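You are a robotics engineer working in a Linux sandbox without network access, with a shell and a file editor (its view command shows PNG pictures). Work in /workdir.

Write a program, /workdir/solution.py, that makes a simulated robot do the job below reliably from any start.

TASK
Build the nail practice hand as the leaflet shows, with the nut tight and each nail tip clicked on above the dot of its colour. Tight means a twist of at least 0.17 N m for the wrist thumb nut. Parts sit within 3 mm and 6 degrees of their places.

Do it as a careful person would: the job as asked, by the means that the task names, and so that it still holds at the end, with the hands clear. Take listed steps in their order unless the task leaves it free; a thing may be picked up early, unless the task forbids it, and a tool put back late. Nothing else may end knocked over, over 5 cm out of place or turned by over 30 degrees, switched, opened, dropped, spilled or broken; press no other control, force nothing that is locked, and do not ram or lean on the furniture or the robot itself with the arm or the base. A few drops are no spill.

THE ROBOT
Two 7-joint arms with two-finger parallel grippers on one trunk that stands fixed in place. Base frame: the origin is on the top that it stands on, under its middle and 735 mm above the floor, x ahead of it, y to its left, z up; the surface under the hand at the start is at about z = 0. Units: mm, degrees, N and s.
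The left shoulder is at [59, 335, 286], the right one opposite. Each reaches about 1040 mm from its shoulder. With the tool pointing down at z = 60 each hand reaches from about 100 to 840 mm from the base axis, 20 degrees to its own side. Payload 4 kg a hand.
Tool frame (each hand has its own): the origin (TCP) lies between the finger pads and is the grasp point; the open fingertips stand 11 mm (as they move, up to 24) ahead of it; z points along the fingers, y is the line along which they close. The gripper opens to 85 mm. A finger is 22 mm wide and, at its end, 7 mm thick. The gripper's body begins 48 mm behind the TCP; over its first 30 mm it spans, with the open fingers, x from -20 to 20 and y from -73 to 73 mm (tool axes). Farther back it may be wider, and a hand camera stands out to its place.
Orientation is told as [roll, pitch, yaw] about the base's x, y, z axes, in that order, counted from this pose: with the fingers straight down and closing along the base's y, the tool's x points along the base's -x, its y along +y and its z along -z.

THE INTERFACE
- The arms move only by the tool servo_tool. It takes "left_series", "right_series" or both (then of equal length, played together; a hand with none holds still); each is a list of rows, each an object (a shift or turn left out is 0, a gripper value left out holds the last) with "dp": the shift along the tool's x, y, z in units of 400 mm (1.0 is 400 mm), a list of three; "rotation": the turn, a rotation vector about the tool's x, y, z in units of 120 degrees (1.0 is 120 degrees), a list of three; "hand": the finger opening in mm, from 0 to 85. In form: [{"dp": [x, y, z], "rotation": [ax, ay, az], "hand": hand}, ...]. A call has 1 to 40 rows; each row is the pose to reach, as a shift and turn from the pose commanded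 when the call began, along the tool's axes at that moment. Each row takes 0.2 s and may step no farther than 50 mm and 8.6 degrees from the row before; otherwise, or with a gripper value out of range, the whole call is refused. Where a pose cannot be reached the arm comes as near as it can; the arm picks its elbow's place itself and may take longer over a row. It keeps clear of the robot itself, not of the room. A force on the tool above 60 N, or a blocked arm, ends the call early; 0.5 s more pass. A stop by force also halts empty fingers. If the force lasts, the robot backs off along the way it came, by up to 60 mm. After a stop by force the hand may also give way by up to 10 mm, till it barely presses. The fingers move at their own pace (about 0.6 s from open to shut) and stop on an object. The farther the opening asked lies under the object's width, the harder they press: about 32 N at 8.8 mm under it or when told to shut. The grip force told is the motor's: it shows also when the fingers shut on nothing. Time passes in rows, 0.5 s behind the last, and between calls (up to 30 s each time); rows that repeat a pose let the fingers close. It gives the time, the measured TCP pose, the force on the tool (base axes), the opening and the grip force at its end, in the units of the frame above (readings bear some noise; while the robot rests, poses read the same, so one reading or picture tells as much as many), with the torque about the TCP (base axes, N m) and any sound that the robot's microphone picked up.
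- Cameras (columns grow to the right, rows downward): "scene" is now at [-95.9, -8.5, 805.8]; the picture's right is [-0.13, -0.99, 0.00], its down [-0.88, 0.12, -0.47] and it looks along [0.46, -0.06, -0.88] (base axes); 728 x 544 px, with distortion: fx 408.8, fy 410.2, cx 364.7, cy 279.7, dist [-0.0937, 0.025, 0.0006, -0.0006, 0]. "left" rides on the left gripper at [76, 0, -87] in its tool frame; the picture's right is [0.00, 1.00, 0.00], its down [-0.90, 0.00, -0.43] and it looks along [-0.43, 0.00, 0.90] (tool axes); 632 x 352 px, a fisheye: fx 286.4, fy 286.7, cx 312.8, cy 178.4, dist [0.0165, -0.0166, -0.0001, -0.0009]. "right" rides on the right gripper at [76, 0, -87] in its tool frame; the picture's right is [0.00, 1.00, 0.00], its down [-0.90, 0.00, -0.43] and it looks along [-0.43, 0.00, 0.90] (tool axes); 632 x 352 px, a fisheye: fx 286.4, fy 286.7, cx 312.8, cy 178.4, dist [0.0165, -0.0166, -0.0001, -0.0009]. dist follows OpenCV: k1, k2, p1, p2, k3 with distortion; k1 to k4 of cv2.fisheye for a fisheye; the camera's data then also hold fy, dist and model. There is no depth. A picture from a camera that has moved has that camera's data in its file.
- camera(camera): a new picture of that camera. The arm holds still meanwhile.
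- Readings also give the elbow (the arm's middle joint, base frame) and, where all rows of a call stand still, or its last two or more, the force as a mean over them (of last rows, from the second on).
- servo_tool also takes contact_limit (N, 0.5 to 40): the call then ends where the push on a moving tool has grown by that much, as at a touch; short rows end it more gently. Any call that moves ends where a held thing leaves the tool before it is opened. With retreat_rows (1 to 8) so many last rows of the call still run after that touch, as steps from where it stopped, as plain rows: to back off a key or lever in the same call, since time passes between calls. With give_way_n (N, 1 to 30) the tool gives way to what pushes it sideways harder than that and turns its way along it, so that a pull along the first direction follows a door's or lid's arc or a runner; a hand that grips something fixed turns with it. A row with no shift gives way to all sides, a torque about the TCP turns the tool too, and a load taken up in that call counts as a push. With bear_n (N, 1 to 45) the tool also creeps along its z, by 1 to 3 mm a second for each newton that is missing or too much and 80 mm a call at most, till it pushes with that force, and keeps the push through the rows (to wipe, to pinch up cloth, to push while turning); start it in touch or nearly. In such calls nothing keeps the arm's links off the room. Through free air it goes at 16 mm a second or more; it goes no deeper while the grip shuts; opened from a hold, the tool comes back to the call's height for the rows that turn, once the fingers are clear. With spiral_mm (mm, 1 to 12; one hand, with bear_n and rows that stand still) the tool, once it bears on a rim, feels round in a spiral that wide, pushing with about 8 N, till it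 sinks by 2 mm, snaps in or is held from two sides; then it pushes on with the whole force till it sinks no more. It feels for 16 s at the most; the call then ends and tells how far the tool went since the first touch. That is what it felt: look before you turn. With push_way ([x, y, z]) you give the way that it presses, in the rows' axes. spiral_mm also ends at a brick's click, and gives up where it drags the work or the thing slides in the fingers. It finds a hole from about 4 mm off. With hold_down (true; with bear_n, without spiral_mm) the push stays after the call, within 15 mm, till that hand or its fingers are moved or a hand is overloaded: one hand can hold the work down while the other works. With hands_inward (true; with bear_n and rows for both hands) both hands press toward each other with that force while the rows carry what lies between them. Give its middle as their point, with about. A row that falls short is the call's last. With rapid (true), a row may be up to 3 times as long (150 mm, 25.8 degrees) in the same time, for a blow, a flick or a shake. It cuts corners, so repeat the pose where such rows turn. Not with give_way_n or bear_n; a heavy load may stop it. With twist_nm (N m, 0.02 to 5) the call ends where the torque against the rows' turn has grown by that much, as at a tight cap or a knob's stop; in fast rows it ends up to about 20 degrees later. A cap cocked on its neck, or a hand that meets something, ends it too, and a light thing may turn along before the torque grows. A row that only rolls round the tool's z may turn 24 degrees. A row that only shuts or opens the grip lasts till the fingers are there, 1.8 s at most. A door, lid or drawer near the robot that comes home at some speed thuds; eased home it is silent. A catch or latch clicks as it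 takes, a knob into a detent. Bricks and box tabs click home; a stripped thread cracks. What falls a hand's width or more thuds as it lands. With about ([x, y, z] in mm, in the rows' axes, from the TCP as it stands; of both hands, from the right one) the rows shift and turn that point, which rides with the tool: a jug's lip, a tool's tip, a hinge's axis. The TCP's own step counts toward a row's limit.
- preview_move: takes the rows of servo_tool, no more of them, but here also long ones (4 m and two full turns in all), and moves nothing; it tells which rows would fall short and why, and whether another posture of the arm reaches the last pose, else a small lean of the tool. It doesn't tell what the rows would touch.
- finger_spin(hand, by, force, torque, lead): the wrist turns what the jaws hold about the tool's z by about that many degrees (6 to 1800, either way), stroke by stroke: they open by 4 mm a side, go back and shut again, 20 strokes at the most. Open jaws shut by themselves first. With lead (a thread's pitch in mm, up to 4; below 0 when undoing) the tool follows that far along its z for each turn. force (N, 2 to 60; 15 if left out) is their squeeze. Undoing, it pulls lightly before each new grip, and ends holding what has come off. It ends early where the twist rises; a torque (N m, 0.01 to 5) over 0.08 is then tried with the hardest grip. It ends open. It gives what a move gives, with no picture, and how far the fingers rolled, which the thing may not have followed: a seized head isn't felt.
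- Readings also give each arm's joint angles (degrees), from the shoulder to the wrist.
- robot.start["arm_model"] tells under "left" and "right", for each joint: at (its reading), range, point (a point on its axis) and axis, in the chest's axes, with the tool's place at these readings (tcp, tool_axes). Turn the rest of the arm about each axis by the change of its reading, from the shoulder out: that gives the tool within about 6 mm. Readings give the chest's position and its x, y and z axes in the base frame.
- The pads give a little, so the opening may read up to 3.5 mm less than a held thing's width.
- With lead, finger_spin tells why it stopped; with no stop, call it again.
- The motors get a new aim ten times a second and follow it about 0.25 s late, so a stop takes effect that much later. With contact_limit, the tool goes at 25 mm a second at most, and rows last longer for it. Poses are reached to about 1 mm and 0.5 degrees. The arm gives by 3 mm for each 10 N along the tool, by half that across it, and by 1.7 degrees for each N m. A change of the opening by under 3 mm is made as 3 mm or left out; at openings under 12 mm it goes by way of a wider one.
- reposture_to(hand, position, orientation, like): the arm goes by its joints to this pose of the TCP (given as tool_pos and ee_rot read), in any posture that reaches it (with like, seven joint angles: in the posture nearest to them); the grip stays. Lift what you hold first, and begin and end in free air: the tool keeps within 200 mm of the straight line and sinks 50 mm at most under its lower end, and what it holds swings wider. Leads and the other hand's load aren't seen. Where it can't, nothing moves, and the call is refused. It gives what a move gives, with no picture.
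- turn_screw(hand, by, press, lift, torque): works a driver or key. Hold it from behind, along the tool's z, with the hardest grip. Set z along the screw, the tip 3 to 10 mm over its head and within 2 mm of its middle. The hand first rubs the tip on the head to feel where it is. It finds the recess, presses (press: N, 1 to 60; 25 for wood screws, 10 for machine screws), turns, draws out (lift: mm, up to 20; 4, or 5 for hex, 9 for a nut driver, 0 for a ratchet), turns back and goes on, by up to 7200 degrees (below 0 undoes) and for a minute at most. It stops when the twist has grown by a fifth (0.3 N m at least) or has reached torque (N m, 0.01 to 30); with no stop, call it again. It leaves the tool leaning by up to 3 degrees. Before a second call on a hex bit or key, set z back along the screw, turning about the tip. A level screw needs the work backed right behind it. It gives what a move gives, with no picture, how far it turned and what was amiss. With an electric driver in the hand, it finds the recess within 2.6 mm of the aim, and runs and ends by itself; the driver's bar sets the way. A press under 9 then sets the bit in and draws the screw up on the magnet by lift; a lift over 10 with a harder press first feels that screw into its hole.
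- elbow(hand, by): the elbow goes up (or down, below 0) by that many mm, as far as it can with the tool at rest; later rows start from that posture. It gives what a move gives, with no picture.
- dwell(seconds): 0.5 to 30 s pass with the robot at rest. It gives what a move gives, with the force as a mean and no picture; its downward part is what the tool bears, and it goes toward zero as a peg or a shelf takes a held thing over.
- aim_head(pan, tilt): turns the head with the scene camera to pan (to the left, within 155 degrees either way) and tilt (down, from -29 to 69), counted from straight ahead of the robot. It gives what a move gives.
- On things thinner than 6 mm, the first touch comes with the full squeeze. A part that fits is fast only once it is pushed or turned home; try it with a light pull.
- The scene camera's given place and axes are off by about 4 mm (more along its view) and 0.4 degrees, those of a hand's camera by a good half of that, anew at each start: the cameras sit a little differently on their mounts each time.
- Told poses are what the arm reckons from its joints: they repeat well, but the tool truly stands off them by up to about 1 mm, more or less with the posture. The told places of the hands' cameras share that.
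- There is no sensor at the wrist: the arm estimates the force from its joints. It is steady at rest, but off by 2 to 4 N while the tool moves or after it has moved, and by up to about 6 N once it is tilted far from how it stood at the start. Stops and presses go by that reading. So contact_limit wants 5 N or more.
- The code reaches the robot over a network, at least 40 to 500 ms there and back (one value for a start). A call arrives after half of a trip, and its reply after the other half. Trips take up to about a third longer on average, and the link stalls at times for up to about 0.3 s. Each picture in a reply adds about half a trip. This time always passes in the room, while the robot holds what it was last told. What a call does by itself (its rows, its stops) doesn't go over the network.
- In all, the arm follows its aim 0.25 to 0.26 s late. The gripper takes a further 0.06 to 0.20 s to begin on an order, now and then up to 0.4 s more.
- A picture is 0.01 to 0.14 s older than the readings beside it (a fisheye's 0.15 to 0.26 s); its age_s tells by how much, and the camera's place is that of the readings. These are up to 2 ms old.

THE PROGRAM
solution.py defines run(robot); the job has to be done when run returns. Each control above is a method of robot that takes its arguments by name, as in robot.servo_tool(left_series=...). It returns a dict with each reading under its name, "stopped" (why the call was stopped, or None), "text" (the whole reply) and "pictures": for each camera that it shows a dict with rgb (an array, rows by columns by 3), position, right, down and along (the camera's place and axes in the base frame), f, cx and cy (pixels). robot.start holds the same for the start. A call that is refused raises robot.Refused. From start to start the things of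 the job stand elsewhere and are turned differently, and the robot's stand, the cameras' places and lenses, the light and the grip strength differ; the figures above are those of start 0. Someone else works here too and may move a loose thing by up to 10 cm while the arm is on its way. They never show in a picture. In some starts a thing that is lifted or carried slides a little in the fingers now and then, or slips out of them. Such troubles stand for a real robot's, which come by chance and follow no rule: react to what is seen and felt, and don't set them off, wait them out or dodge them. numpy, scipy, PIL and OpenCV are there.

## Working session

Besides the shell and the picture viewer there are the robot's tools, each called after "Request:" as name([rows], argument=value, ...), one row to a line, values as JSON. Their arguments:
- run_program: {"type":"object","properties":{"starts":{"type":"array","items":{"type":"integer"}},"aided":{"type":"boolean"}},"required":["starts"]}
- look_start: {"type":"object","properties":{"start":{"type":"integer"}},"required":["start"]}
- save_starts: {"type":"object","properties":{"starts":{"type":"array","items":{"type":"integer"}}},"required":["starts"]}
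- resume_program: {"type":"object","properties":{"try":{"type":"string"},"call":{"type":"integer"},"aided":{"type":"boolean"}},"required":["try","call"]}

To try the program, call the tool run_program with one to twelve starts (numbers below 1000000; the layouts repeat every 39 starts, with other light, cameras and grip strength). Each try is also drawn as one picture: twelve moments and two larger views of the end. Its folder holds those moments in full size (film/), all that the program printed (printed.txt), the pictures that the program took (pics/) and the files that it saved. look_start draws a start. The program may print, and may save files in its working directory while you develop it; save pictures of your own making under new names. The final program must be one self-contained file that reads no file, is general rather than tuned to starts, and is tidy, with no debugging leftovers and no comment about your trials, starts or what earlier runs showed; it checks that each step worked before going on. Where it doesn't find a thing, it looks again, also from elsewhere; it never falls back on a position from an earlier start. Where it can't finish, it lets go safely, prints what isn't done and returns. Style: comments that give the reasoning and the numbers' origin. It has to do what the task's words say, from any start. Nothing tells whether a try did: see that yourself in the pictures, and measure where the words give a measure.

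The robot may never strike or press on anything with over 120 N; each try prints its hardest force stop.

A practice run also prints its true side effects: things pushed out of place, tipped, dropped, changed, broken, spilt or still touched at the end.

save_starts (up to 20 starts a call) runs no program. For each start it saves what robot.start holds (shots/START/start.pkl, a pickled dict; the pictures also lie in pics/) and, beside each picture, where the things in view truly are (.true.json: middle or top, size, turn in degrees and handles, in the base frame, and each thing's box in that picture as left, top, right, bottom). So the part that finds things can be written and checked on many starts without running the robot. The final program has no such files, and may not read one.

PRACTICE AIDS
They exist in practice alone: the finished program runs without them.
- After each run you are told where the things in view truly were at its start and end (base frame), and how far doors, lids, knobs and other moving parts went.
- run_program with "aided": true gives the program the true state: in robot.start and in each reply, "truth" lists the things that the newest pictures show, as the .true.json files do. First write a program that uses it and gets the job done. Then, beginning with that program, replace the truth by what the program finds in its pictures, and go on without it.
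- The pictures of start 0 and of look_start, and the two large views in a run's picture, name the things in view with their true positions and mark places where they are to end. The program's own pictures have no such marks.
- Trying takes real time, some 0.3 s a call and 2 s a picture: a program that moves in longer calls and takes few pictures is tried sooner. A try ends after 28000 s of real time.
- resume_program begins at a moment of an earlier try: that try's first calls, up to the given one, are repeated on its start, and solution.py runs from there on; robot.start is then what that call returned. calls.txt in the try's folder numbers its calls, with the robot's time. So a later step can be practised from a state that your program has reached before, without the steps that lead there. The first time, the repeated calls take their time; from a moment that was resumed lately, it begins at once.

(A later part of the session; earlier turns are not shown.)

```bash
cd /workdir && wc -l src/*.py && cat build.sh && cat src/00_head.py src/10_geometry.py src/20_vision.py
```

```text
   19 src/00_head.py
  111 src/10_geometry.py
  271 src/20_vision.py
  118 src/25_parts.py
  199 src/30_find.py
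  279 src/40_arm.py
  151 src/50_cell.py
  115 src/60_grips.py
  150 src/65_plan.py
  268 src/70_skills.py
 1681 total
#!/bin/bash
# ./build.sh file...  -> solution.py
cd /workdir; cat "$@" > solution.py; python3 -m py_compile solution.py && wc -l solution.py
"""Build the nail practice hand."""
import copy
import functools
import itertools
from dataclasses import dataclass, field, replace

import cv2
import numpy as np
from scipy import ndimage
from scipy.optimize import least_squares
from scipy.spatial import ConvexHull
from scipy.spatial.distance import cdist
from scipy.spatial.transform import Rotation


class Trouble(Exception):
    """A step did not work; the caller may look again and retry."""


# --------------------------------------------------------------------------
# Geometry (mm and degrees throughout)
# --------------------------------------------------------------------------
UP = np.array([0.0, 0.0, 1.0])
FINGERS_DOWN = np.diag([-1.0, 1.0, -1.0])  # tool axes at orientation [0, 0, 0]


def wrap(angle):
    return (angle + 180.0) % 360.0 - 180.0


def toward(angle):
    """Level unit vector."""
    return np.array([np.cos(np.radians(angle)), np.sin(np.radians(angle)), 0.0])


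def bearing(v):
    return np.degrees(np.arctan2(v[1], v[0]))


def turn_z(angle):
    c, s = toward(angle)[:2]
    return np.array([[c, -s, 0.0], [s, c, 0.0], [0.0, 0.0, 1.0]])


def turn_y(angle):
    c, s = toward(angle)[:2]
    return np.array([[c, 0.0, s], [0.0, 1.0, 0.0], [-s, 0.0, c]])


class Pose:
    """A rigid frame: origin p and axes R (as columns)."""

    def __init__(self, p, R):
        self.p, self.R = np.array(p, float), np.array(R, float)

    def __mul__(self, other):
        return Pose(self.p + self.R @ other.p, self.R @ other.R)

    def inverse(self):
        return Pose(-self.R.T @ self.p, self.R.T)

    def out(self, points):
        """Points of this frame, told in the outer frame."""
        return np.asarray(points, float) @ self.R.T + self.p

    def into(self, points):
        return (np.asarray(points, float) - self.p) @ self.R

    def shifted(self, shift):
        return Pose(self.p + shift, self.R)

    def raised(self, height):
        return self.shifted(height * UP)

    def nudged(self, step):
        """Shifted by step[:3] and turned by step[3:] about its own origin, in outer axes."""
        return Pose(self.p + step[:3], Rotation.from_rotvec(step[3:], degrees=True).as_matrix() @ self.R)

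    def step_to(self, other):
        return np.r_[other.p - self.p, Rotation.from_matrix(other.R @ self.R.T).as_rotvec(degrees=True)]

    @property
    def yaw(self):
        """Turn about the vertical, read off the y axis: that one stays level in a tool that leans."""
        return wrap(bearing(self.R[:, 1]) - 90.0)

    @property
    def tilt(self):
        return np.degrees(np.arccos(np.clip(self.R[2, 2], -1, 1)))


def between(start, goal, step, turn=7.0, most=1000):
    """Poses on the straight way to the goal, at most `step` mm and `turn` degrees apart."""
    way = start.step_to(goal)
    count = int(np.clip(np.ceil(max(np.linalg.norm(way[:3]) / step, np.linalg.norm(way[3:]) / turn)), 1, most))
    return [start.nudged(way * (k + 1) / count) for k in range(count)]


def flat(x, y, z, yaw=0.0):
    """Pose of a thing that lies level."""
    return Pose((x, y, z), turn_z(yaw))


def tool_pose(p, heading, lean=0.0):
    """The tool with its camera on the side `heading`, pointing `lean` degrees out to that side.

    The line along which the jaws close always stays level.
    """
    return Pose(p, turn_z(heading + 180.0) @ turn_y(lean) @ FINGERS_DOWN)


def heading_and_lean(tool):
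    return wrap(tool.yaw + 180.0), np.degrees(np.arctan2(tool.R[2, 0], -tool.R[2, 2]))


def box_distance(points, low, high):
    """Signed distance from an axis-parallel box, below zero inside."""
    d = np.maximum(np.asarray(low) - points, points - np.asarray(high))
    return np.linalg.norm(np.maximum(d, 0), axis=-1) + np.minimum(d.max(axis=-1), 0)


def outside(pose, size, points):
    """How far points lie outside a slab, seen from above."""
    return box_distance(pose.into(points)[..., :2], -np.array(size) / 2, np.array(size) / 2)


def post_distance(points, centre, radius, height):
    """Signed distance from an upright cylinder that stands on the table."""
    d = np.stack([np.linalg.norm(points[..., :2] - centre, axis=-1) - radius, points[..., 2] - height], -1)
    return np.linalg.norm(np.maximum(d, 0), axis=-1) + np.minimum(d.max(axis=-1), 0)


# --------------------------------------------------------------------------
# Seeing: pictures, and fitting a known shape to the edges in them
# --------------------------------------------------------------------------
OWN = (0, 0, 0)  # as a tint: whatever tells the piece's own colour from its surroundings


class Solid:
    """A convex piece of a thing, given by points; a flat one is a mark on a face (a hole, a dot).

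    `tint` holds the weights of red, green and blue whose sum rises on stepping into its outline;
    pieces of one tint merge into one outline. Without a tint it only hides what lies behind it.
    """

    def __init__(self, points, tint=None, weight=1.0):
        self.points, self.tint, self.weight = np.array(points, float), tint, weight
        self.planes = None
        if np.ptp(self.points[:, 2]) > 0:
            hull = ConvexHull(self.points)
            self.points, self.planes = self.points[hull.vertices], np.unique(hull.equations.round(6), axis=0)
        self.low, self.high = self.points.min(0), self.points.max(0)

    def distance(self, points):
        """Below zero inside; rather too small off the corners."""
        return (points @ self.planes[:, :3].T + self.planes[:, 3]).max(1)

    def rim(self, eye, spacing):
        """Points along the outline as seen from `eye`, and the outline's outward normals in space."""
        rays = self.points - eye
        axis = rays.mean(0) / np.linalg.norm(rays.mean(0))
        across = np.cross(axis, np.eye(3)[np.argmin(np.abs(axis))])
        seen = (rays @ np.stack([across, np.cross(axis, across)], 1)) / (rays @ axis)[:, None]
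        corners = self.points[cv2.convexHull(np.float32(1000 * seen), returnPoints=False)[:, 0]]
        sides = np.roll(corners, -1, 0) - corners
        normals = np.cross(sides, corners - eye)
        lengths = np.linalg.norm(normals, axis=1)
        normals /= lengths[:, None] + 1e-9
        normals *= np.sign(np.sum(normals * (corners - self.points.mean(0))))
        ends = np.cumsum(lengths) / np.linalg.norm(rays.mean(0))
        count = max(int(ends[-1] / spacing), 12)
        along = (np.arange(count) + 0.5) * ends[-1] / count
        k = np.searchsorted(ends, along)
        share = 1 - (ends[k] - along) / np.diff(ends, prepend=0)[k]
        return corners[k] + share[:, None] * sides[k], normals[k]

    def crossed(self, eye, points, behind=False, margin=0.0):
        """Whether it lies between the eye and each point; with `behind`, anywhere on that line of sight."""
        if self.planes is None:
            return np.zeros(len(points), bool)
        height = self.planes[:, :3] @ eye + self.planes[:, 3] - margin
        slope = (points - eye) @ self.planes[:, :3].T
        cuts = -height / np.where(np.abs(slope) < 1e-9, 1e-9, slope)
        enters = np.where(slope < 0, cuts, 0).max(1)
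        leaves = np.where(slope >= 0, cuts, np.inf).min(1)
        return (enters < leaves) & (behind | (enters < 1 - (1.0 + 2 * margin) / np.linalg.norm(points - eye, axis=1)))


def circle(x, y, z, radius, count=24):
    return np.array([(x, y, z) + radius * toward(angle) for angle in np.arange(count) * 360 / count])


def prism(outline, bottom, top):
    return np.array([(x, y, z) for x, y, *_ in outline for z in (bottom, top)])


def oblong(x, y, width, length, corner=0.0):
    """Outline of a rectangle with rounded corners."""
    arcs = np.array([toward(angle)[:2] for angle in range(9, 360, 18)])
    return (x, y) + corner * arcs + np.sign(arcs) * (width / 2 - corner, length / 2 - corner)


def jaw_solids(opening):
    """The jaws as the hand camera sees them, in the tool frame."""
    tip, inner = fingertip_reach(opening), opening / 2
    pad = [(x, inner + y, tip - z) for x in (-11, 11) for y, z in ((0, 0), (7.5, 0), (0, 39), (13, 39))]
    link = [(x, y, z) for x in (-19, 19) for y, z in
            ((inner + 2, tip - 40), (inner + 30, tip - 48), (8, -85), (70, -85))]
    return [Solid(np.array(points) * (1, side, 1)) for points in (pad, link) for side in (1, -1)]


class Picture:
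    """A picture with its camera. `blinds` are (pose, solids) of things known to block the view."""

    def __init__(self, data, mount=np.zeros(6), blinds=()):
        self.rgb, self.blinds = np.float32(data["rgb"]), list(blinds)
        self.focal, self.centre = np.array([data["f"], data["fy"]]), np.array([data["cx"], data["cy"]])
        self.bend, self.fisheye = np.array(data["dist"]), data["model"] == "fisheye"
        axes = Rotation.from_matrix(np.array([data["right"], data["down"], data["along"]]).T)
        self.told = Pose(data["position"], axes.as_matrix())
        self.remount(mount)

    def remount(self, mount):
        self.camera = self.told * flat(0, 0, 0).nudged(mount)

    def behind(self, blinds):
        """The same picture with more things in the way."""
        twin = copy.copy(self)
        twin.blinds = self.blinds + list(blinds)
        return twin

    def without(self, solids):
        """The same picture, for looking at a thing that is among its blinds."""
        twin = copy.copy(self)
        twin.blinds = [blind for blind in self.blinds if blind[1] is not solids]
        return twin

    def pixels(self, points):
        q = self.camera.into(points)
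        off_axis = np.hypot(q[..., 0], q[..., 1]) + 1e-9
        angle = np.minimum(np.arctan2(off_axis, q[..., 2]), 1.3)
        if self.fisheye:
            radius = angle * np.polyval(np.r_[self.bend[::-1], 1], angle ** 2)
        else:  # the tangential terms shift by under a pixel and are left out
            radius = np.tan(angle) * np.polyval(np.r_[self.bend[[4, 1, 0]], 1], np.minimum(np.tan(angle) ** 2, 2))
        return q[..., :2] * (radius / off_axis)[..., None] * self.focal + self.centre

    def colours(self, pixels):
        """Colours at a two-dimensional array of pixel places."""
        return cv2.remap(self.rgb, np.float32(pixels), None, cv2.INTER_LINEAR, borderMode=cv2.BORDER_REPLICATE)

    def frames(self, pixels, margin=3):
        inside = ((pixels > margin) & (pixels < np.array(self.rgb.shape[1::-1]) - 1 - margin)).all(-1)
        if self.fisheye:  # black beyond the lens's circle
            inside &= np.linalg.norm(pixels - self.centre, axis=-1) < 308 - margin
        return inside

    def shows(self, points, margin=1.5):
        clear = self.frames(self.pixels(points))
        for pose, solids in self.blinds:
            for solid in solids:
                clear &= ~solid.crossed(pose.into(self.camera.p), pose.into(points), margin=margin)
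        return clear

    def scale_at(self, point):
        """Millimetres a pixel."""
        return np.linalg.norm(point - self.camera.p) / self.focal[0]


class TopView:
    """A picture laid out on a level square: x along the columns, y along the rows."""

    def __init__(self, picture, centre, size, step):
        self.step, self.corner = step, np.array(centre, float) - (size / 2, size / 2, 0)
        count = int(size / step) + 1
        pixels = picture.pixels(self.place(np.stack(np.meshgrid(np.arange(count), np.arange(count)), -1)))
        self.rgb = picture.colours(pixels)
        coarse = np.arange(0, count + 5, 6)  # hidden parts are found on a coarser grid, to save time
        places = self.place(np.stack(np.meshgrid(coarse, coarse), -1))
        shown = picture.shows(places.reshape(-1, 3)).reshape(places.shape[:2])
        self.shown = np.kron(shown, np.ones((6, 6), bool))[3:count + 3, 3:count + 3] & picture.frames(pixels)

    def place(self, cells):
        cells = np.asarray(cells, float)
        return self.corner + self.step * np.concatenate([cells, 0 * cells[..., :1]], -1)

    def cell(self, points):
        return (np.asarray(points)[..., :2] - self.corner[:2]) / self.step

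    def blurred(self, image, width):
        return cv2.GaussianBlur(np.float32(image), (0, 0), width / self.step)


@dataclass
class Edges:
    """Points of a shape's outline and the edges found next to them in one picture."""
    picture: Picture
    points: np.ndarray  # in the shape's frame
    found: np.ndarray  # pixels
    normals: np.ndarray  # outward, in the picture
    weights: np.ndarray  # 0 where there is no edge
    pieces: np.ndarray  # which solid each point belongs to
    hidden: int  # how many more points are out of sight

    def misses(self, pose):
        return np.sum((self.picture.pixels(pose.out(self.points)) - self.found) * self.normals, 1)


def find_edges(picture, solids, pose, reach):
    """Look up to `reach` pixels to both sides of the outline for a step in each piece's tint."""
    eye, scale = pose.into(picture.camera.p), picture.scale_at(pose.p)
    points, outward, pieces = [], [], []
    for k, solid in enumerate(solids):
        if solid.tint is not None:
            rim, normals = solid.rim(eye, max(3 * scale, np.ptp(solid.points) / 25))
            free = np.ones(len(rim), bool)
            for other in solids:
                if other is not solid:
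                    merges = other.tint == solid.tint
                    free &= ~other.crossed(eye, rim + merges * scale * normals, behind=merges)
            points.append(rim[free])
            outward.append(normals[free])
            pieces += [k] * free.sum()
    points, outward, pieces = np.vstack(points), np.vstack(outward), np.array(pieces, int)
    shown = picture.shows(pose.out(points), margin=1.0 + scale)
    points, outward, pieces = points[shown], outward[shown], pieces[shown]
    if len(points) < 6:
        return None
    pixels = picture.pixels(pose.out(points))
    normals = picture.pixels(pose.out(points + 0.1 * outward)) - pixels
    normals /= np.linalg.norm(normals, axis=1, keepdims=True)
    offsets = np.arange(-round(reach) - 2, round(reach) + 2.1, 0.5)
    lines = pixels[:, None] + offsets[:, None] * normals[:, None]
    sideways = normals[:, None, ::-1] * (1, -1)
    colours = sum(picture.colours(lines + k * sideways) for k in (-1, 0, 1)) / 3
    tints = np.array([solids[k].tint for k in pieces], float)
    for k in set(pieces):
        if solids[k].tint == OWN:
            its = pieces == k
            inner = picture.pixels(pose.out((points[its] + solids[k].points.mean(0)) / 2))
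            contrast = np.median(picture.colours(inner[None])[0], 0) - colours[its, -3:].mean(1)
            contrast -= 0.94 * contrast.mean(1, keepdims=True)  # shade changes brightness more than hue
            tints[its] = contrast / (np.linalg.norm(contrast, axis=1, keepdims=True) + 0.5)
    fall = -2 * ndimage.gaussian_filter1d(np.einsum("nsc,nc->ns", colours, tints), 1.5, order=1, mode="nearest")
    peaks = (fall >= np.roll(fall, 1, 1)) & (fall > np.roll(fall, -1, 1)) & (np.abs(offsets) <= reach + 1)
    liking = np.where(peaks, fall, 0) * np.exp(-0.5 * (offsets / reach) ** 2)
    k, n = np.clip(liking.argmax(1), 1, len(offsets) - 2), np.arange(len(points))
    before, peak, after = fall[n, k - 1], fall[n, k], fall[n, k + 1]
    place = offsets[k] + 0.25 * (after - before) / np.maximum(2 * peak - before - after, 1e-3)
    # Tints are scaled so that grain makes steps of about 1 a pixel, and clear edges 5 or more.
    weights = np.clip((peak - 1.5) / 4, 0, 1) * peaks[n, k] * [solids[k].weight for k in pieces]
    return Edges(picture, points, pixels + place[:, None] * normals, normals, weights, pieces, int((~shown).sum()))


@dataclass
class Fit:
    pose: Pose
    match: float = 0.0  # share of the visible outline that lies on an edge, 0 to 1
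    seen: float = 0.0  # share of the outline that is visible
    scatter: float = 1.0  # of the edges about the outline, in pixels
    edges: list = field(default_factory=list)


def fit(pictures, solids, guess, spread, reach=4.0, axes=np.eye(3)):
    """Shift and turn a shape until its outline lies on the edges of the pictures.

    `spread` tells how far it may be from the guess (3 shifts and 3 turns, along `axes`);
    `reach` (mm) how far from the outline edges are looked for at first.
    """
    # Bright colours bleed outward by up to a pixel, so each tint's outline may also swell as a whole.
    tints = sorted({solid.tint for solid in solids if solid.tint is not None})
    spread = np.r_[np.maximum(spread, 1e-3), [0.25] * len(tints)]

    def moved(step):
        return guess.nudged(np.r_[axes @ step[:3], axes @ step[3:6]])

    step = np.zeros(len(spread))
    for share in (1.0, 1.0, 0.6, 0.3, 0.0, 0.0):
        reaches = [max(share * reach / picture.scale_at(guess.p), 2.0) for picture in pictures]
        sets = [find_edges(picture, solids, moved(step), r) for picture, r in zip(pictures, reaches)]
        sets = [edges for edges in sets if edges]
        if not sets:
            return Fit(guess)
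        weights = np.concatenate([edges.weights for edges in sets])
        pieces = [solids[k] for edges in sets for k in edges.pieces]
        swells = np.array([6 + tints.index(piece.tint) for piece in pieces])

        def misses(step):
            pose = moved(step)
            return np.concatenate([edges.misses(pose) for edges in sets]) + step[swells]

        miss = misses(step)
        slopes = np.stack([misses(step + 0.05 * e) - miss for e in np.eye(len(step))], 1) / 0.05
        for _ in range(3):  # Gauss-Newton; an edge far from the others' consensus counts less and less
            trust = weights / (1 + (miss / (0.5 * max(reaches))) ** 2) ** 2
            step = step - np.linalg.solve((slopes.T * trust) @ slopes + np.diag(spread ** -2.0),
                                          (slopes.T * trust) @ miss + step / spread ** 2)
            miss = misses(step)
    return Fit(moved(step), match=weights @ np.exp(-0.5 * miss ** 2) / sum(piece.weight for piece in pieces),
               seen=len(pieces) / (len(pieces) + sum(edges.hidden for edges in sets)),
               scatter=np.sqrt((weights @ np.minimum(miss ** 2, 0.5) + 0.5) / (weights.sum() + 1)), edges=sets)
```

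```bash
cd /workdir && cat src/25_parts.py src/30_find.py
```

```text
# --------------------------------------------------------------------------
# The kit, as measured in calibrated pictures. Each frame has its origin under the part's middle;
# fingers and nail tips point along -y.
# --------------------------------------------------------------------------
SKIN, HOLE, WHITE = (1.07, -0.43, -0.43), (-0.3, -0.1, 0.0), (-0.4, 0.0, 0.7)
DARK, GREEN = (-0.1, -0.3, -0.1), (-0.6, 1.0, -0.4)

HAND_OUTLINE = np.array([
    (21.8, 52.9), (9.8, 59.0), (-14.1, 59.1), (-21.9, 57.3), (-29.8, 50.5), (-34.0, 41.8), (-38.6, 28.6),
    (-46.0, 0.1), (-48.4, -24.8), (-48.3, -40.7), (-44.7, -46.5), (-40.0, -49.8), (-20.1, -55.8), (6.9, -59.2),
    (29.9, -54.5), (36.1, -48.3), (43.3, -28.3), (49.8, -2.0), (47.9, 9.0), (39.2, 26.6), (29.4, 42.5)])
BLOCK_OUTLINE = np.vstack([HAND_OUTLINE[:8], [(-48.6, -25.8), (26.9, -25.8), (26.9, 46.6)]])
PIN_HOLES = np.array([(-8.2, -6.8), (-4.2, 33.1)])  # in palm and back alike; the second takes the stud
LEDGE, BLOCK_TOP, BACK_TOP = 12.0, 24.0, 12.0  # the fingers lie on the palm's ledge, the back on its block
PEG_TOP, RING_TOP, NAIL_BED, TENON_TOP = 23.5, 10.0, 10.5, 12.0
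RING_FROM_END, TENON_FROM_END, SOCKET = 8.2, 12.6, 4.0  # the socket lies off the tip's middle, to its blunt end

FINGER_SIZES = {"thumb": (71.0, 21.7), "finger": (89.1, 17.6), "long finger": (103.1, 17.8),
                "little finger": (75.0, 15.4)}
# From the thumb to the little finger: kind, peg on the palm, direction, dot on the rest.
DIGITS = [("thumb", (38.7, 0.1), 55.9, (85.7, 6.8)), ("finger", (26.7, -44.9), 20.9, (46.7, -81.4)),
          ("long finger", (5.7, -48.9), 5.9, (4.6, -104.7)), ("finger", (-16.3, -45.9), -9.1, (-42.1, -87.1)),
          ("little finger", (-38.3, -38.8), -26.1, (-83.0, -59.6))]
HUES = {"red": 359.0, "pink": 339.0, "purple": 278.0, "teal": 175.0}  # and white, which has none
TIPS = [f"{colour} tip" for colour in (*HUES, "white")]

REST_SIZE, REST_TOP, GUIDE_TOP, STUD_TOP = (196.0, 232.0), 14.0, 47.0, 62.0
PALM_ON_REST = flat(-11.7, 46.5, REST_TOP)
TRAY_SIZE, TRAY_FLOOR, TRAY_RIM = (280.0, 240.0), 4.0, 9.0

# The leaflet stands like an easel. Its print, in brightness 0 to 9, in squares of 20 mm from the top down:
LEAFLET_PRINT = """777777777777777999998 899757998778998799987 998999999999999999897 832369766897677986787
                   511268555785557866667 643487656887669866688 899978888999999988888 899757999999999856558
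                   999999888996555525328 985799676673324635328 777887555875438622217 877778887999999622337"""
LEAFLET_FOOT, LEAFLET_SLOPE, LEAFLET_TOP = -96.0, 0.64, 265.0


def ring_of(kind):
    return np.array([0.0, FINGER_SIZES[kind][0] / 2 - RING_FROM_END, 0.0])


def tenon_of(kind):
    return np.array([0.0, TENON_FROM_END - FINGER_SIZES[kind][0] / 2, 0.0])


def finger_shape(kind):
    length, width = FINGER_SIZES[kind]
    ring, tenon, end = ring_of(kind)[1], tenon_of(kind)[1], -length / 2

    def section(y, breadth, height):
        return [(side * across * breadth / 2, y, up * height) for side in (1, -1)
                for across, up in ((0.87, 0.0), (1.0, 0.57), (0.68, 0.85), (0.25, 1.0))]

    knuckles = ring - 12.5 - 0.15 * length, ring + 14.2 - 0.56 * length
    return [Solid(prism(circle(0, ring, 0, 9.2), 0, RING_TOP), SKIN),
            Solid(section(ring - 6, 12.3 + 0.16 * width, 10.3) + section(knuckles[0], width, 16.3)
                  + section(knuckles[1], 0.98 * width, 16.5) + section(end + 18, 0.91 * width, 11.3), SKIN),
            Solid(section(end + 18, 0.91 * width, 11.0) + section(end + 7, 0.86 * width, NAIL_BED)
                  + section(end + 2, 0.7 * width, 9.0) + section(end, 0.43 * width, 6.5), SKIN),
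            Solid(circle(0, ring, RING_TOP, 3.3), HOLE, 2.0),
            Solid(prism(oblong(0, tenon, 5.1, 8.1), TENON_TOP - 0.5, TENON_TOP), WHITE, 2.0)]


def tip_shape():
    """An egg, blunt toward the knuckle, with upright sides under a dome."""
    half = [(1.3, 12.2), (3.4, 11.5), (5.2, 9.65), (6.6, 6.1), (7.1, 1.0), (6.55, -4.05), (5.3, -8.1),
            (3.85, -10.65), (1.65, -12.2)]
    return [Solid([(side * x * across, y * along, z) for x, y in half for side in (1, -1) for across, along, z in
                   ((0.98, 0.98, 0.0), (1.0, 1.0, 4.8), (0.8, 0.88, 6.6), (0.3, 0.5, 8.0))], OWN)]


def rest_shape():
    solids = [Solid(prism(oblong(0, 0, *REST_SIZE, 16), 0, REST_TOP), DARK, 0.5)]
    solids += [Solid(circle(*dot, REST_TOP, 5.0), OWN, 2.0) for *_, dot in DIGITS]
    for kind, _, direction, dot in DIGITS:  # a cradle with two cheeks lies 21 mm short of each dot
        cradle = prism(oblong(0, 21, FINGER_SIZES[kind][1] + 7, 14), REST_TOP, REST_TOP + LEDGE + 6)
        solids.append(Solid(flat(*dot, 0, direction).out(cradle)))
    return solids + [Solid(PALM_ON_REST.out(prism(circle(*hole, 0, 3.0, 8), 0, top - REST_TOP)))
                     for hole, top in zip(PIN_HOLES, (GUIDE_TOP, STUD_TOP))]


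def rim_shape():
    width, length = TRAY_SIZE
    bars = [oblong(side * (width / 2 - 2.5), 0, 5, length - 12) for side in (1, -1)]
    bars += [oblong(0, side * (length / 2 - 2.5), width - 12, 5) for side in (1, -1)]
    bars += [circle(a * (width / 2 - 8), b * (length / 2 - 8), 0, 6, 8) for a in (1, -1) for b in (1, -1)]
    return [Solid(prism(bar, 0, TRAY_RIM)) for bar in bars]


SHAPES = {
    "rest": rest_shape(),
    "rim": rim_shape(),
    **{kind: [Solid(prism(oblong(0, 0, *TRAY_SIZE, 12), 0, TRAY_RIM), tint)]
       for kind, tint in (("green tray", GREEN), ("grey tray", DARK))},
    "leaflet": [Solid([(x, y, z) for x in (-210, 210) for y, z in (
        (LEAFLET_FOOT, 0), (LEAFLET_FOOT + LEAFLET_SLOPE * LEAFLET_TOP, LEAFLET_TOP), (100, LEAFLET_TOP), (100, 0))])],
    "palm": [Solid(prism(HAND_OUTLINE, 0, LEDGE), SKIN), Solid(prism(BLOCK_OUTLINE, 0, BLOCK_TOP), SKIN),
             *(Solid(circle(*hole, BLOCK_TOP, 3.3), HOLE, 2.0) for hole in PIN_HOLES),
             *(Solid(np.vstack([prism(circle(*peg, 0, 2.85, 12), LEDGE, PEG_TOP - 1.5),
                                circle(*peg, PEG_TOP, 1.9, 12)]), WHITE) for _, peg, *_ in DIGITS)],
    "back": [Solid(prism(HAND_OUTLINE, 0, BACK_TOP), SKIN),
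             *(Solid(circle(*hole, BACK_TOP, 3.3), HOLE, 2.0) for hole in PIN_HOLES)],
    "nut": [Solid(prism(circle(0, 0, 0, 12.2), 0, 14.0), DARK), Solid(circle(0, 0, 14.0, 3.15), HOLE, 2.0)],
    **{kind: finger_shape(kind) for kind in FINGER_SIZES},
    **{kind: tip_shape() for kind in TIPS},
}


@dataclass(eq=False)
class Part:
    kind: str
    pose: Pose  # of a loose part in the base frame, of a built one in the rest's, of a held one in the tool's


def points_of(kind):
    return np.vstack([solid.points for solid in SHAPES[kind]])


# --------------------------------------------------------------------------
# Finding things in a picture without knowing where they are
# --------------------------------------------------------------------------
WORK_AREA = np.array([450.0, 100.0, 0.0]), 1400.0  # middle and side of a square that holds all the arms reach
VIEW_RANGE = 400.0  # from here a hand camera shows a nail tip 10 pixels wide


def balanced(view):
    """The view's colours with the light's cast taken out: the table top is grey."""
    rgb = view.rgb[view.shown]
    level = rgb.mean(1, keepdims=True)
    grey = (np.ptp(rgb, axis=1) < 0.16 * level[:, 0]) & (level[:, 0] > 90) & (level[:, 0] < 248)
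    return view.rgb / (np.median(rgb[grey] / level[grey], 0) if grey.sum() > 200 else 1.0)


def hue_and_chroma(rgb):
    red, green, blue = np.moveaxis(np.asarray(rgb, float), -1, 0)
    a, b = red - (green + blue) / 2, 0.866 * (green - blue)
    return np.degrees(np.arctan2(b, a)) % 360, np.hypot(a, b)


def find_slabs(view, size, inside):
    """Poses of rectangles that have an edge along their sides and `inside` true within; likeliest first."""
    shade = view.blurred(np.log(view.rgb + 20), 1.5)
    middle, scores = (np.array(view.shown.shape) - 1) / 2, []
    width, length = np.round(np.array(size) / view.step).astype(int)
    for yaw in range(0, 180, 4):
        spin = cv2.getRotationMatrix2D(tuple(middle), yaw, 1.0)
        turned, filled, shown = (cv2.warpAffine(np.float32(image), spin, view.shown.shape, borderMode=border)
                                 for image, border in ((shade, cv2.BORDER_REPLICATE), (inside, 0), (view.shown, 0)))
        sides = []
        for axis, span, window in ((1, width, (3, int(0.85 * length))), (0, length, (int(0.85 * width), 3))):
            # A tenth in brightness from cell to cell is a full edge; what is hidden counts as a third of one.
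            edge = np.minimum(np.abs(np.gradient(turned, axis=axis)).max(2) / 0.1, 1)
            edge = cv2.blur(ndimage.maximum_filter1d(edge, 3, axis) * shown + 0.3 * (1 - shown), window)
            sides += [np.roll(edge, span // 2, axis), np.roll(edge, -(span // 2), axis)]
        box = int(0.9 * width), int(0.9 * length)
        score = np.prod(sides, 0) ** 0.25 * cv2.blur(filled * shown, box) / np.maximum(cv2.blur(shown, box), 0.6)
        scores.append(cv2.warpAffine(score, spin, view.shown.shape, flags=cv2.WARP_INVERSE_MAP + cv2.INTER_LINEAR))
    scores = np.nan_to_num(scores)
    peaks = np.argwhere((scores == ndimage.maximum_filter(scores, (9, 11, 11), mode="wrap")) & (scores > 0.2))
    return [flat(*view.place((column, row))[:2], 0, 4.0 * turn)
            for turn, row, column in peaks[np.argsort(-scores[tuple(peaks.T)])[:8]]]


def level_spread(shift, height=0.5, turn=5.0):
    """For `fit`: a thing that lies level."""
    return [shift, shift, height, 0.05, 0.05, turn]


def best_of(fits):
    return max(fits, key=lambda found: found.match * found.seen ** 0.3, default=Fit(flat(0, 0, 0)))


def fit_near(pictures, solids, guess):
    """Fit a slab whose place is known to 20 mm only, as from the scene camera."""
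    rough = best_of(fit(pictures, solids, guess.shifted((x, y, 0)), level_spread(8, turn=2), reach=8)
                    for x in (0, -12, 12) for y in (0, -12, 12))
    return fit(pictures, solids, flat(*rough.pose.p[:2], 0, rough.pose.yaw), level_spread(4, 1.0, 2), reach=4)


def find_rest(picture, solids):
    """The rest is the dark slab; its dots, and what is built on it, tell which way round it lies."""
    view = TopView(picture, WORK_AREA[0] + 10 * UP, WORK_AREA[1], 3.0)
    level, rgb = view.rgb.mean(2), balanced(view)
    dark = (level < 0.8 * np.percentile(level[view.shown], 75)) & (hue_and_chroma(rgb)[1] < 30)
    return best_of(fit([picture], solids, slab * flat(0, 0, 0, turn), level_spread(6), reach=9)
                   for slab in find_slabs(view, REST_SIZE, dark + 0.8 * is_skin(rgb)) for turn in (0, 180))


def find_trays(picture, rest):
    """Fits of the green and the grey tray, for their floors and rims matter to the jaws."""
    view = TopView(picture, WORK_AREA[0] + 6 * UP, WORK_AREA[1], 3.0)
    level, (hue, chroma) = view.rgb.mean(2), hue_and_chroma(balanced(view))
    free = outside(rest, REST_SIZE, view.place(np.indices(hue.shape).T)) > 0
    insides = {"green tray": (chroma > 12) & (hue > 70) & (hue < 160),
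               "grey tray": (chroma < 12) & (level > 60) & (level < 200) & free}
    return {kind: best_of(fit([picture], SHAPES[kind], slab, level_spread(5), reach=8)
                          for slab in find_slabs(view, TRAY_SIZE, inside)[:3]) for kind, inside in insides.items()}


def find_leaflet(picture):
    """(likeness, pose): the print is laid over the picture for every place and turn."""
    shades = np.array([[int(digit) for digit in row] for row in LEAFLET_PRINT.split()], float)
    shades = (shades - shades.mean()) / shades.std()
    heights = 240.0 - 20.0 * np.arange(len(shades))
    views = [TopView(picture, WORK_AREA[0] + z * UP, WORK_AREA[1] + 400, 5.0) for z in heights]
    layers = [view.blurred(view.rgb.mean(2), 7.0) for view in views]
    best = (0.0, None)
    margin, count = 56, len(layers[0])  # the print reaches 280 mm from its middle at the most
    for yaw in range(0, 360, 4):
        product = total = squares = 0.0
        for row, layer, z in zip(shades, layers, heights):
            for shade, x in zip(row, range(-200, 201, 20)):
                a, b, _ = np.round(turn_z(yaw) @ (x, LEAFLET_FOOT + LEAFLET_SLOPE * z, 0) / 5.0).astype(int) + margin
                patch = layer[b:b + count - 2 * margin:2, a:a + count - 2 * margin:2]
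                product, total, squares = product + shade * patch, total + patch, squares + patch ** 2
        likeness = product / shades.size / np.sqrt(squares / shades.size - (total / shades.size) ** 2 + 50)
        row, column = np.unravel_index(likeness.argmax(), likeness.shape)
        if likeness[row, column] > best[0]:
            best = likeness[row, column], flat(*views[0].place(2 * np.array([column, row]) + margin)[:2], 0, yaw)
    return best


def is_skin(rgb):
    hue, chroma = hue_and_chroma(rgb)
    return (chroma > 20) & (hue > 8) & (hue < 66)


def colour_name(rgb):
    hue, chroma = hue_and_chroma(rgb)
    gaps = {name: abs(wrap(hue - HUES[name])) for name in HUES}
    return min(gaps, key=gaps.get) if chroma > 22 and min(gaps.values()) < 20 else "white"


def blobs(view, mask, least, most):
    """(middle, direction of the long axis, length, width, cells) of each patch of `least` to `most` mm2."""
    mask = ndimage.binary_opening(mask & view.shown, iterations=1 if view.step > 1.2 else 2)
    labels, _ = ndimage.label(mask)
    for k, window in enumerate(ndimage.find_objects(labels)):
        cells = np.argwhere(ndimage.binary_fill_holes(labels[window] == k + 1)) + (window[0].start, window[1].start)
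        if least < len(cells) * view.step ** 2 < most:
            points = view.place(cells[:, ::-1])
            axes = np.linalg.eigh(np.cov(points[:, :2].T))[1]
            width, length = np.ptp(points[:, :2] @ axes, axis=0) + view.step
            yield points.mean(0), bearing(axes[:, 1]), length, width, tuple(cells.T)


def guess_parts(view):
    """For each patch of a part's colour and size: its middle and the (kind, turn) it might be."""
    rgb = balanced(view)
    hue, chroma = hue_and_chroma(view.blurred(rgb, 0.8))
    level = view.blurred(rgb.mean(2), 0.8)
    window = 2 * int(22 / view.step) + 1

    def against_ground(image):
        return image - cv2.medianBlur(np.uint8(np.clip(image, 0, 255)), window)

    for middle, axis, length, width, _ in blobs(view, is_skin(view.blurred(rgb, 0.8)), 700, 15000):
        if width > 70 and length < 150:
            yield middle, [(kind, axis + turn + way) for kind in ("palm", "back")
                           for way in (90, -90) for turn in (-20, 0, 20)]
        elif width < 40:
            yield middle, [(kind, axis + way) for kind, size in FINGER_SIZES.items()
                           for way in (90, -90) if abs(length - size[0] - 2) < 14]
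    # The white tip is cream: warmer than the table even where it is no brighter.
    pale = view.blurred(against_ground(level) + 1.5 * against_ground(rgb[..., 0] - rgb[..., 2] + 128), 1.2)
    masks = [(chroma > 22) & (np.abs(wrap(hue - middle)) < half) for middle, half in ((342, 26), (282, 32), (178, 22))]
    masks.append((pale > np.maximum(0.45 * ndimage.maximum_filter(pale, window // 2), 7)) & (chroma < 38))
    for mask in masks:
        for middle, axis, length, width, cells in blobs(view, mask, 110, 560):
            kind = colour_name(np.median(rgb[cells], 0)) + " tip"
            if length < 38 and (mask is masks[-1]) == (kind == "white tip"):
                yield middle, [(kind, axis + 90), (kind, axis - 90)]
    ground = level - against_ground(level)
    for middle, _, length, width, _ in blobs(view, (level < 0.62 * ground) & (chroma < 35) & (ground > 90), 300, 1100):
        if length < 45:
            yield middle, [("nut", 0.0)]


def merit(found):
    """Which of two fits to the same patch is the better: mirror images differ only in their scatter."""
    return found.match - found.scatter


def on_bare_ground(view, rgb, kind, pose):
    """Whether table, tray or rest lies round the part, not the wood or print that has the same colours."""
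    points = np.vstack([solid.points for solid in SHAPES[kind]])
    cells = view.cell(pose.out(circle(0, 0, 0, 1) * (np.abs(points).max(0) + 12)))
    rows, columns = np.clip(np.round(cells[:, ::-1]).astype(int), 0, len(rgb) - 1).T
    hue, chroma = hue_and_chroma(rgb[rows, columns])
    return np.mean(((chroma < 16) | ((hue > 70) & (hue < 190))) & (rgb[rows, columns].mean(1) > 45)) > 0.65


def in_good_view(picture, points):
    """Whether a hand camera's picture shows all the points well enough to find a part there."""
    rays = points - picture.camera.p
    distances = np.linalg.norm(rays, axis=1)
    return bool((picture.shows(points, margin=6) & picture.frames(picture.pixels(points), margin=12)
                 & (distances < VIEW_RANGE) & (-rays[:, 2] > 0.5 * distances)).all())


def find_parts(picture, ground, rest):
    """All (kind, fit) in a hand camera's picture; `ground` gives the height of what a point lies over."""
    view = TopView(picture, (*picture.camera.p[:2], 10.0), 2 * VIEW_RANGE, 1.0)
    rgb, found = balanced(view), []
    dots = rest.out([(*dot, REST_TOP) for *_, dot in DIGITS])
    for middle, guesses in guess_parts(view):
        place = np.array([*middle[:2], ground(middle)])
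        if np.linalg.norm(dots - place, axis=1).min() < 7 or not in_good_view(picture, place[None]):
            continue
        fits = [(kind, fit([picture], SHAPES[kind], flat(*place, yaw), level_spread(6, turn=15),
                           reach=9 if kind in ("palm", "back") else 5)) for kind, yaw in guesses]
        for kind, best in sorted(fits, key=lambda pair: -merit(pair[1]))[:1]:
            if best.seen > 0.7 and best.match > 0.5 and on_bare_ground(view, rgb, kind, best.pose):
                found.append((kind, best))
    return found
```

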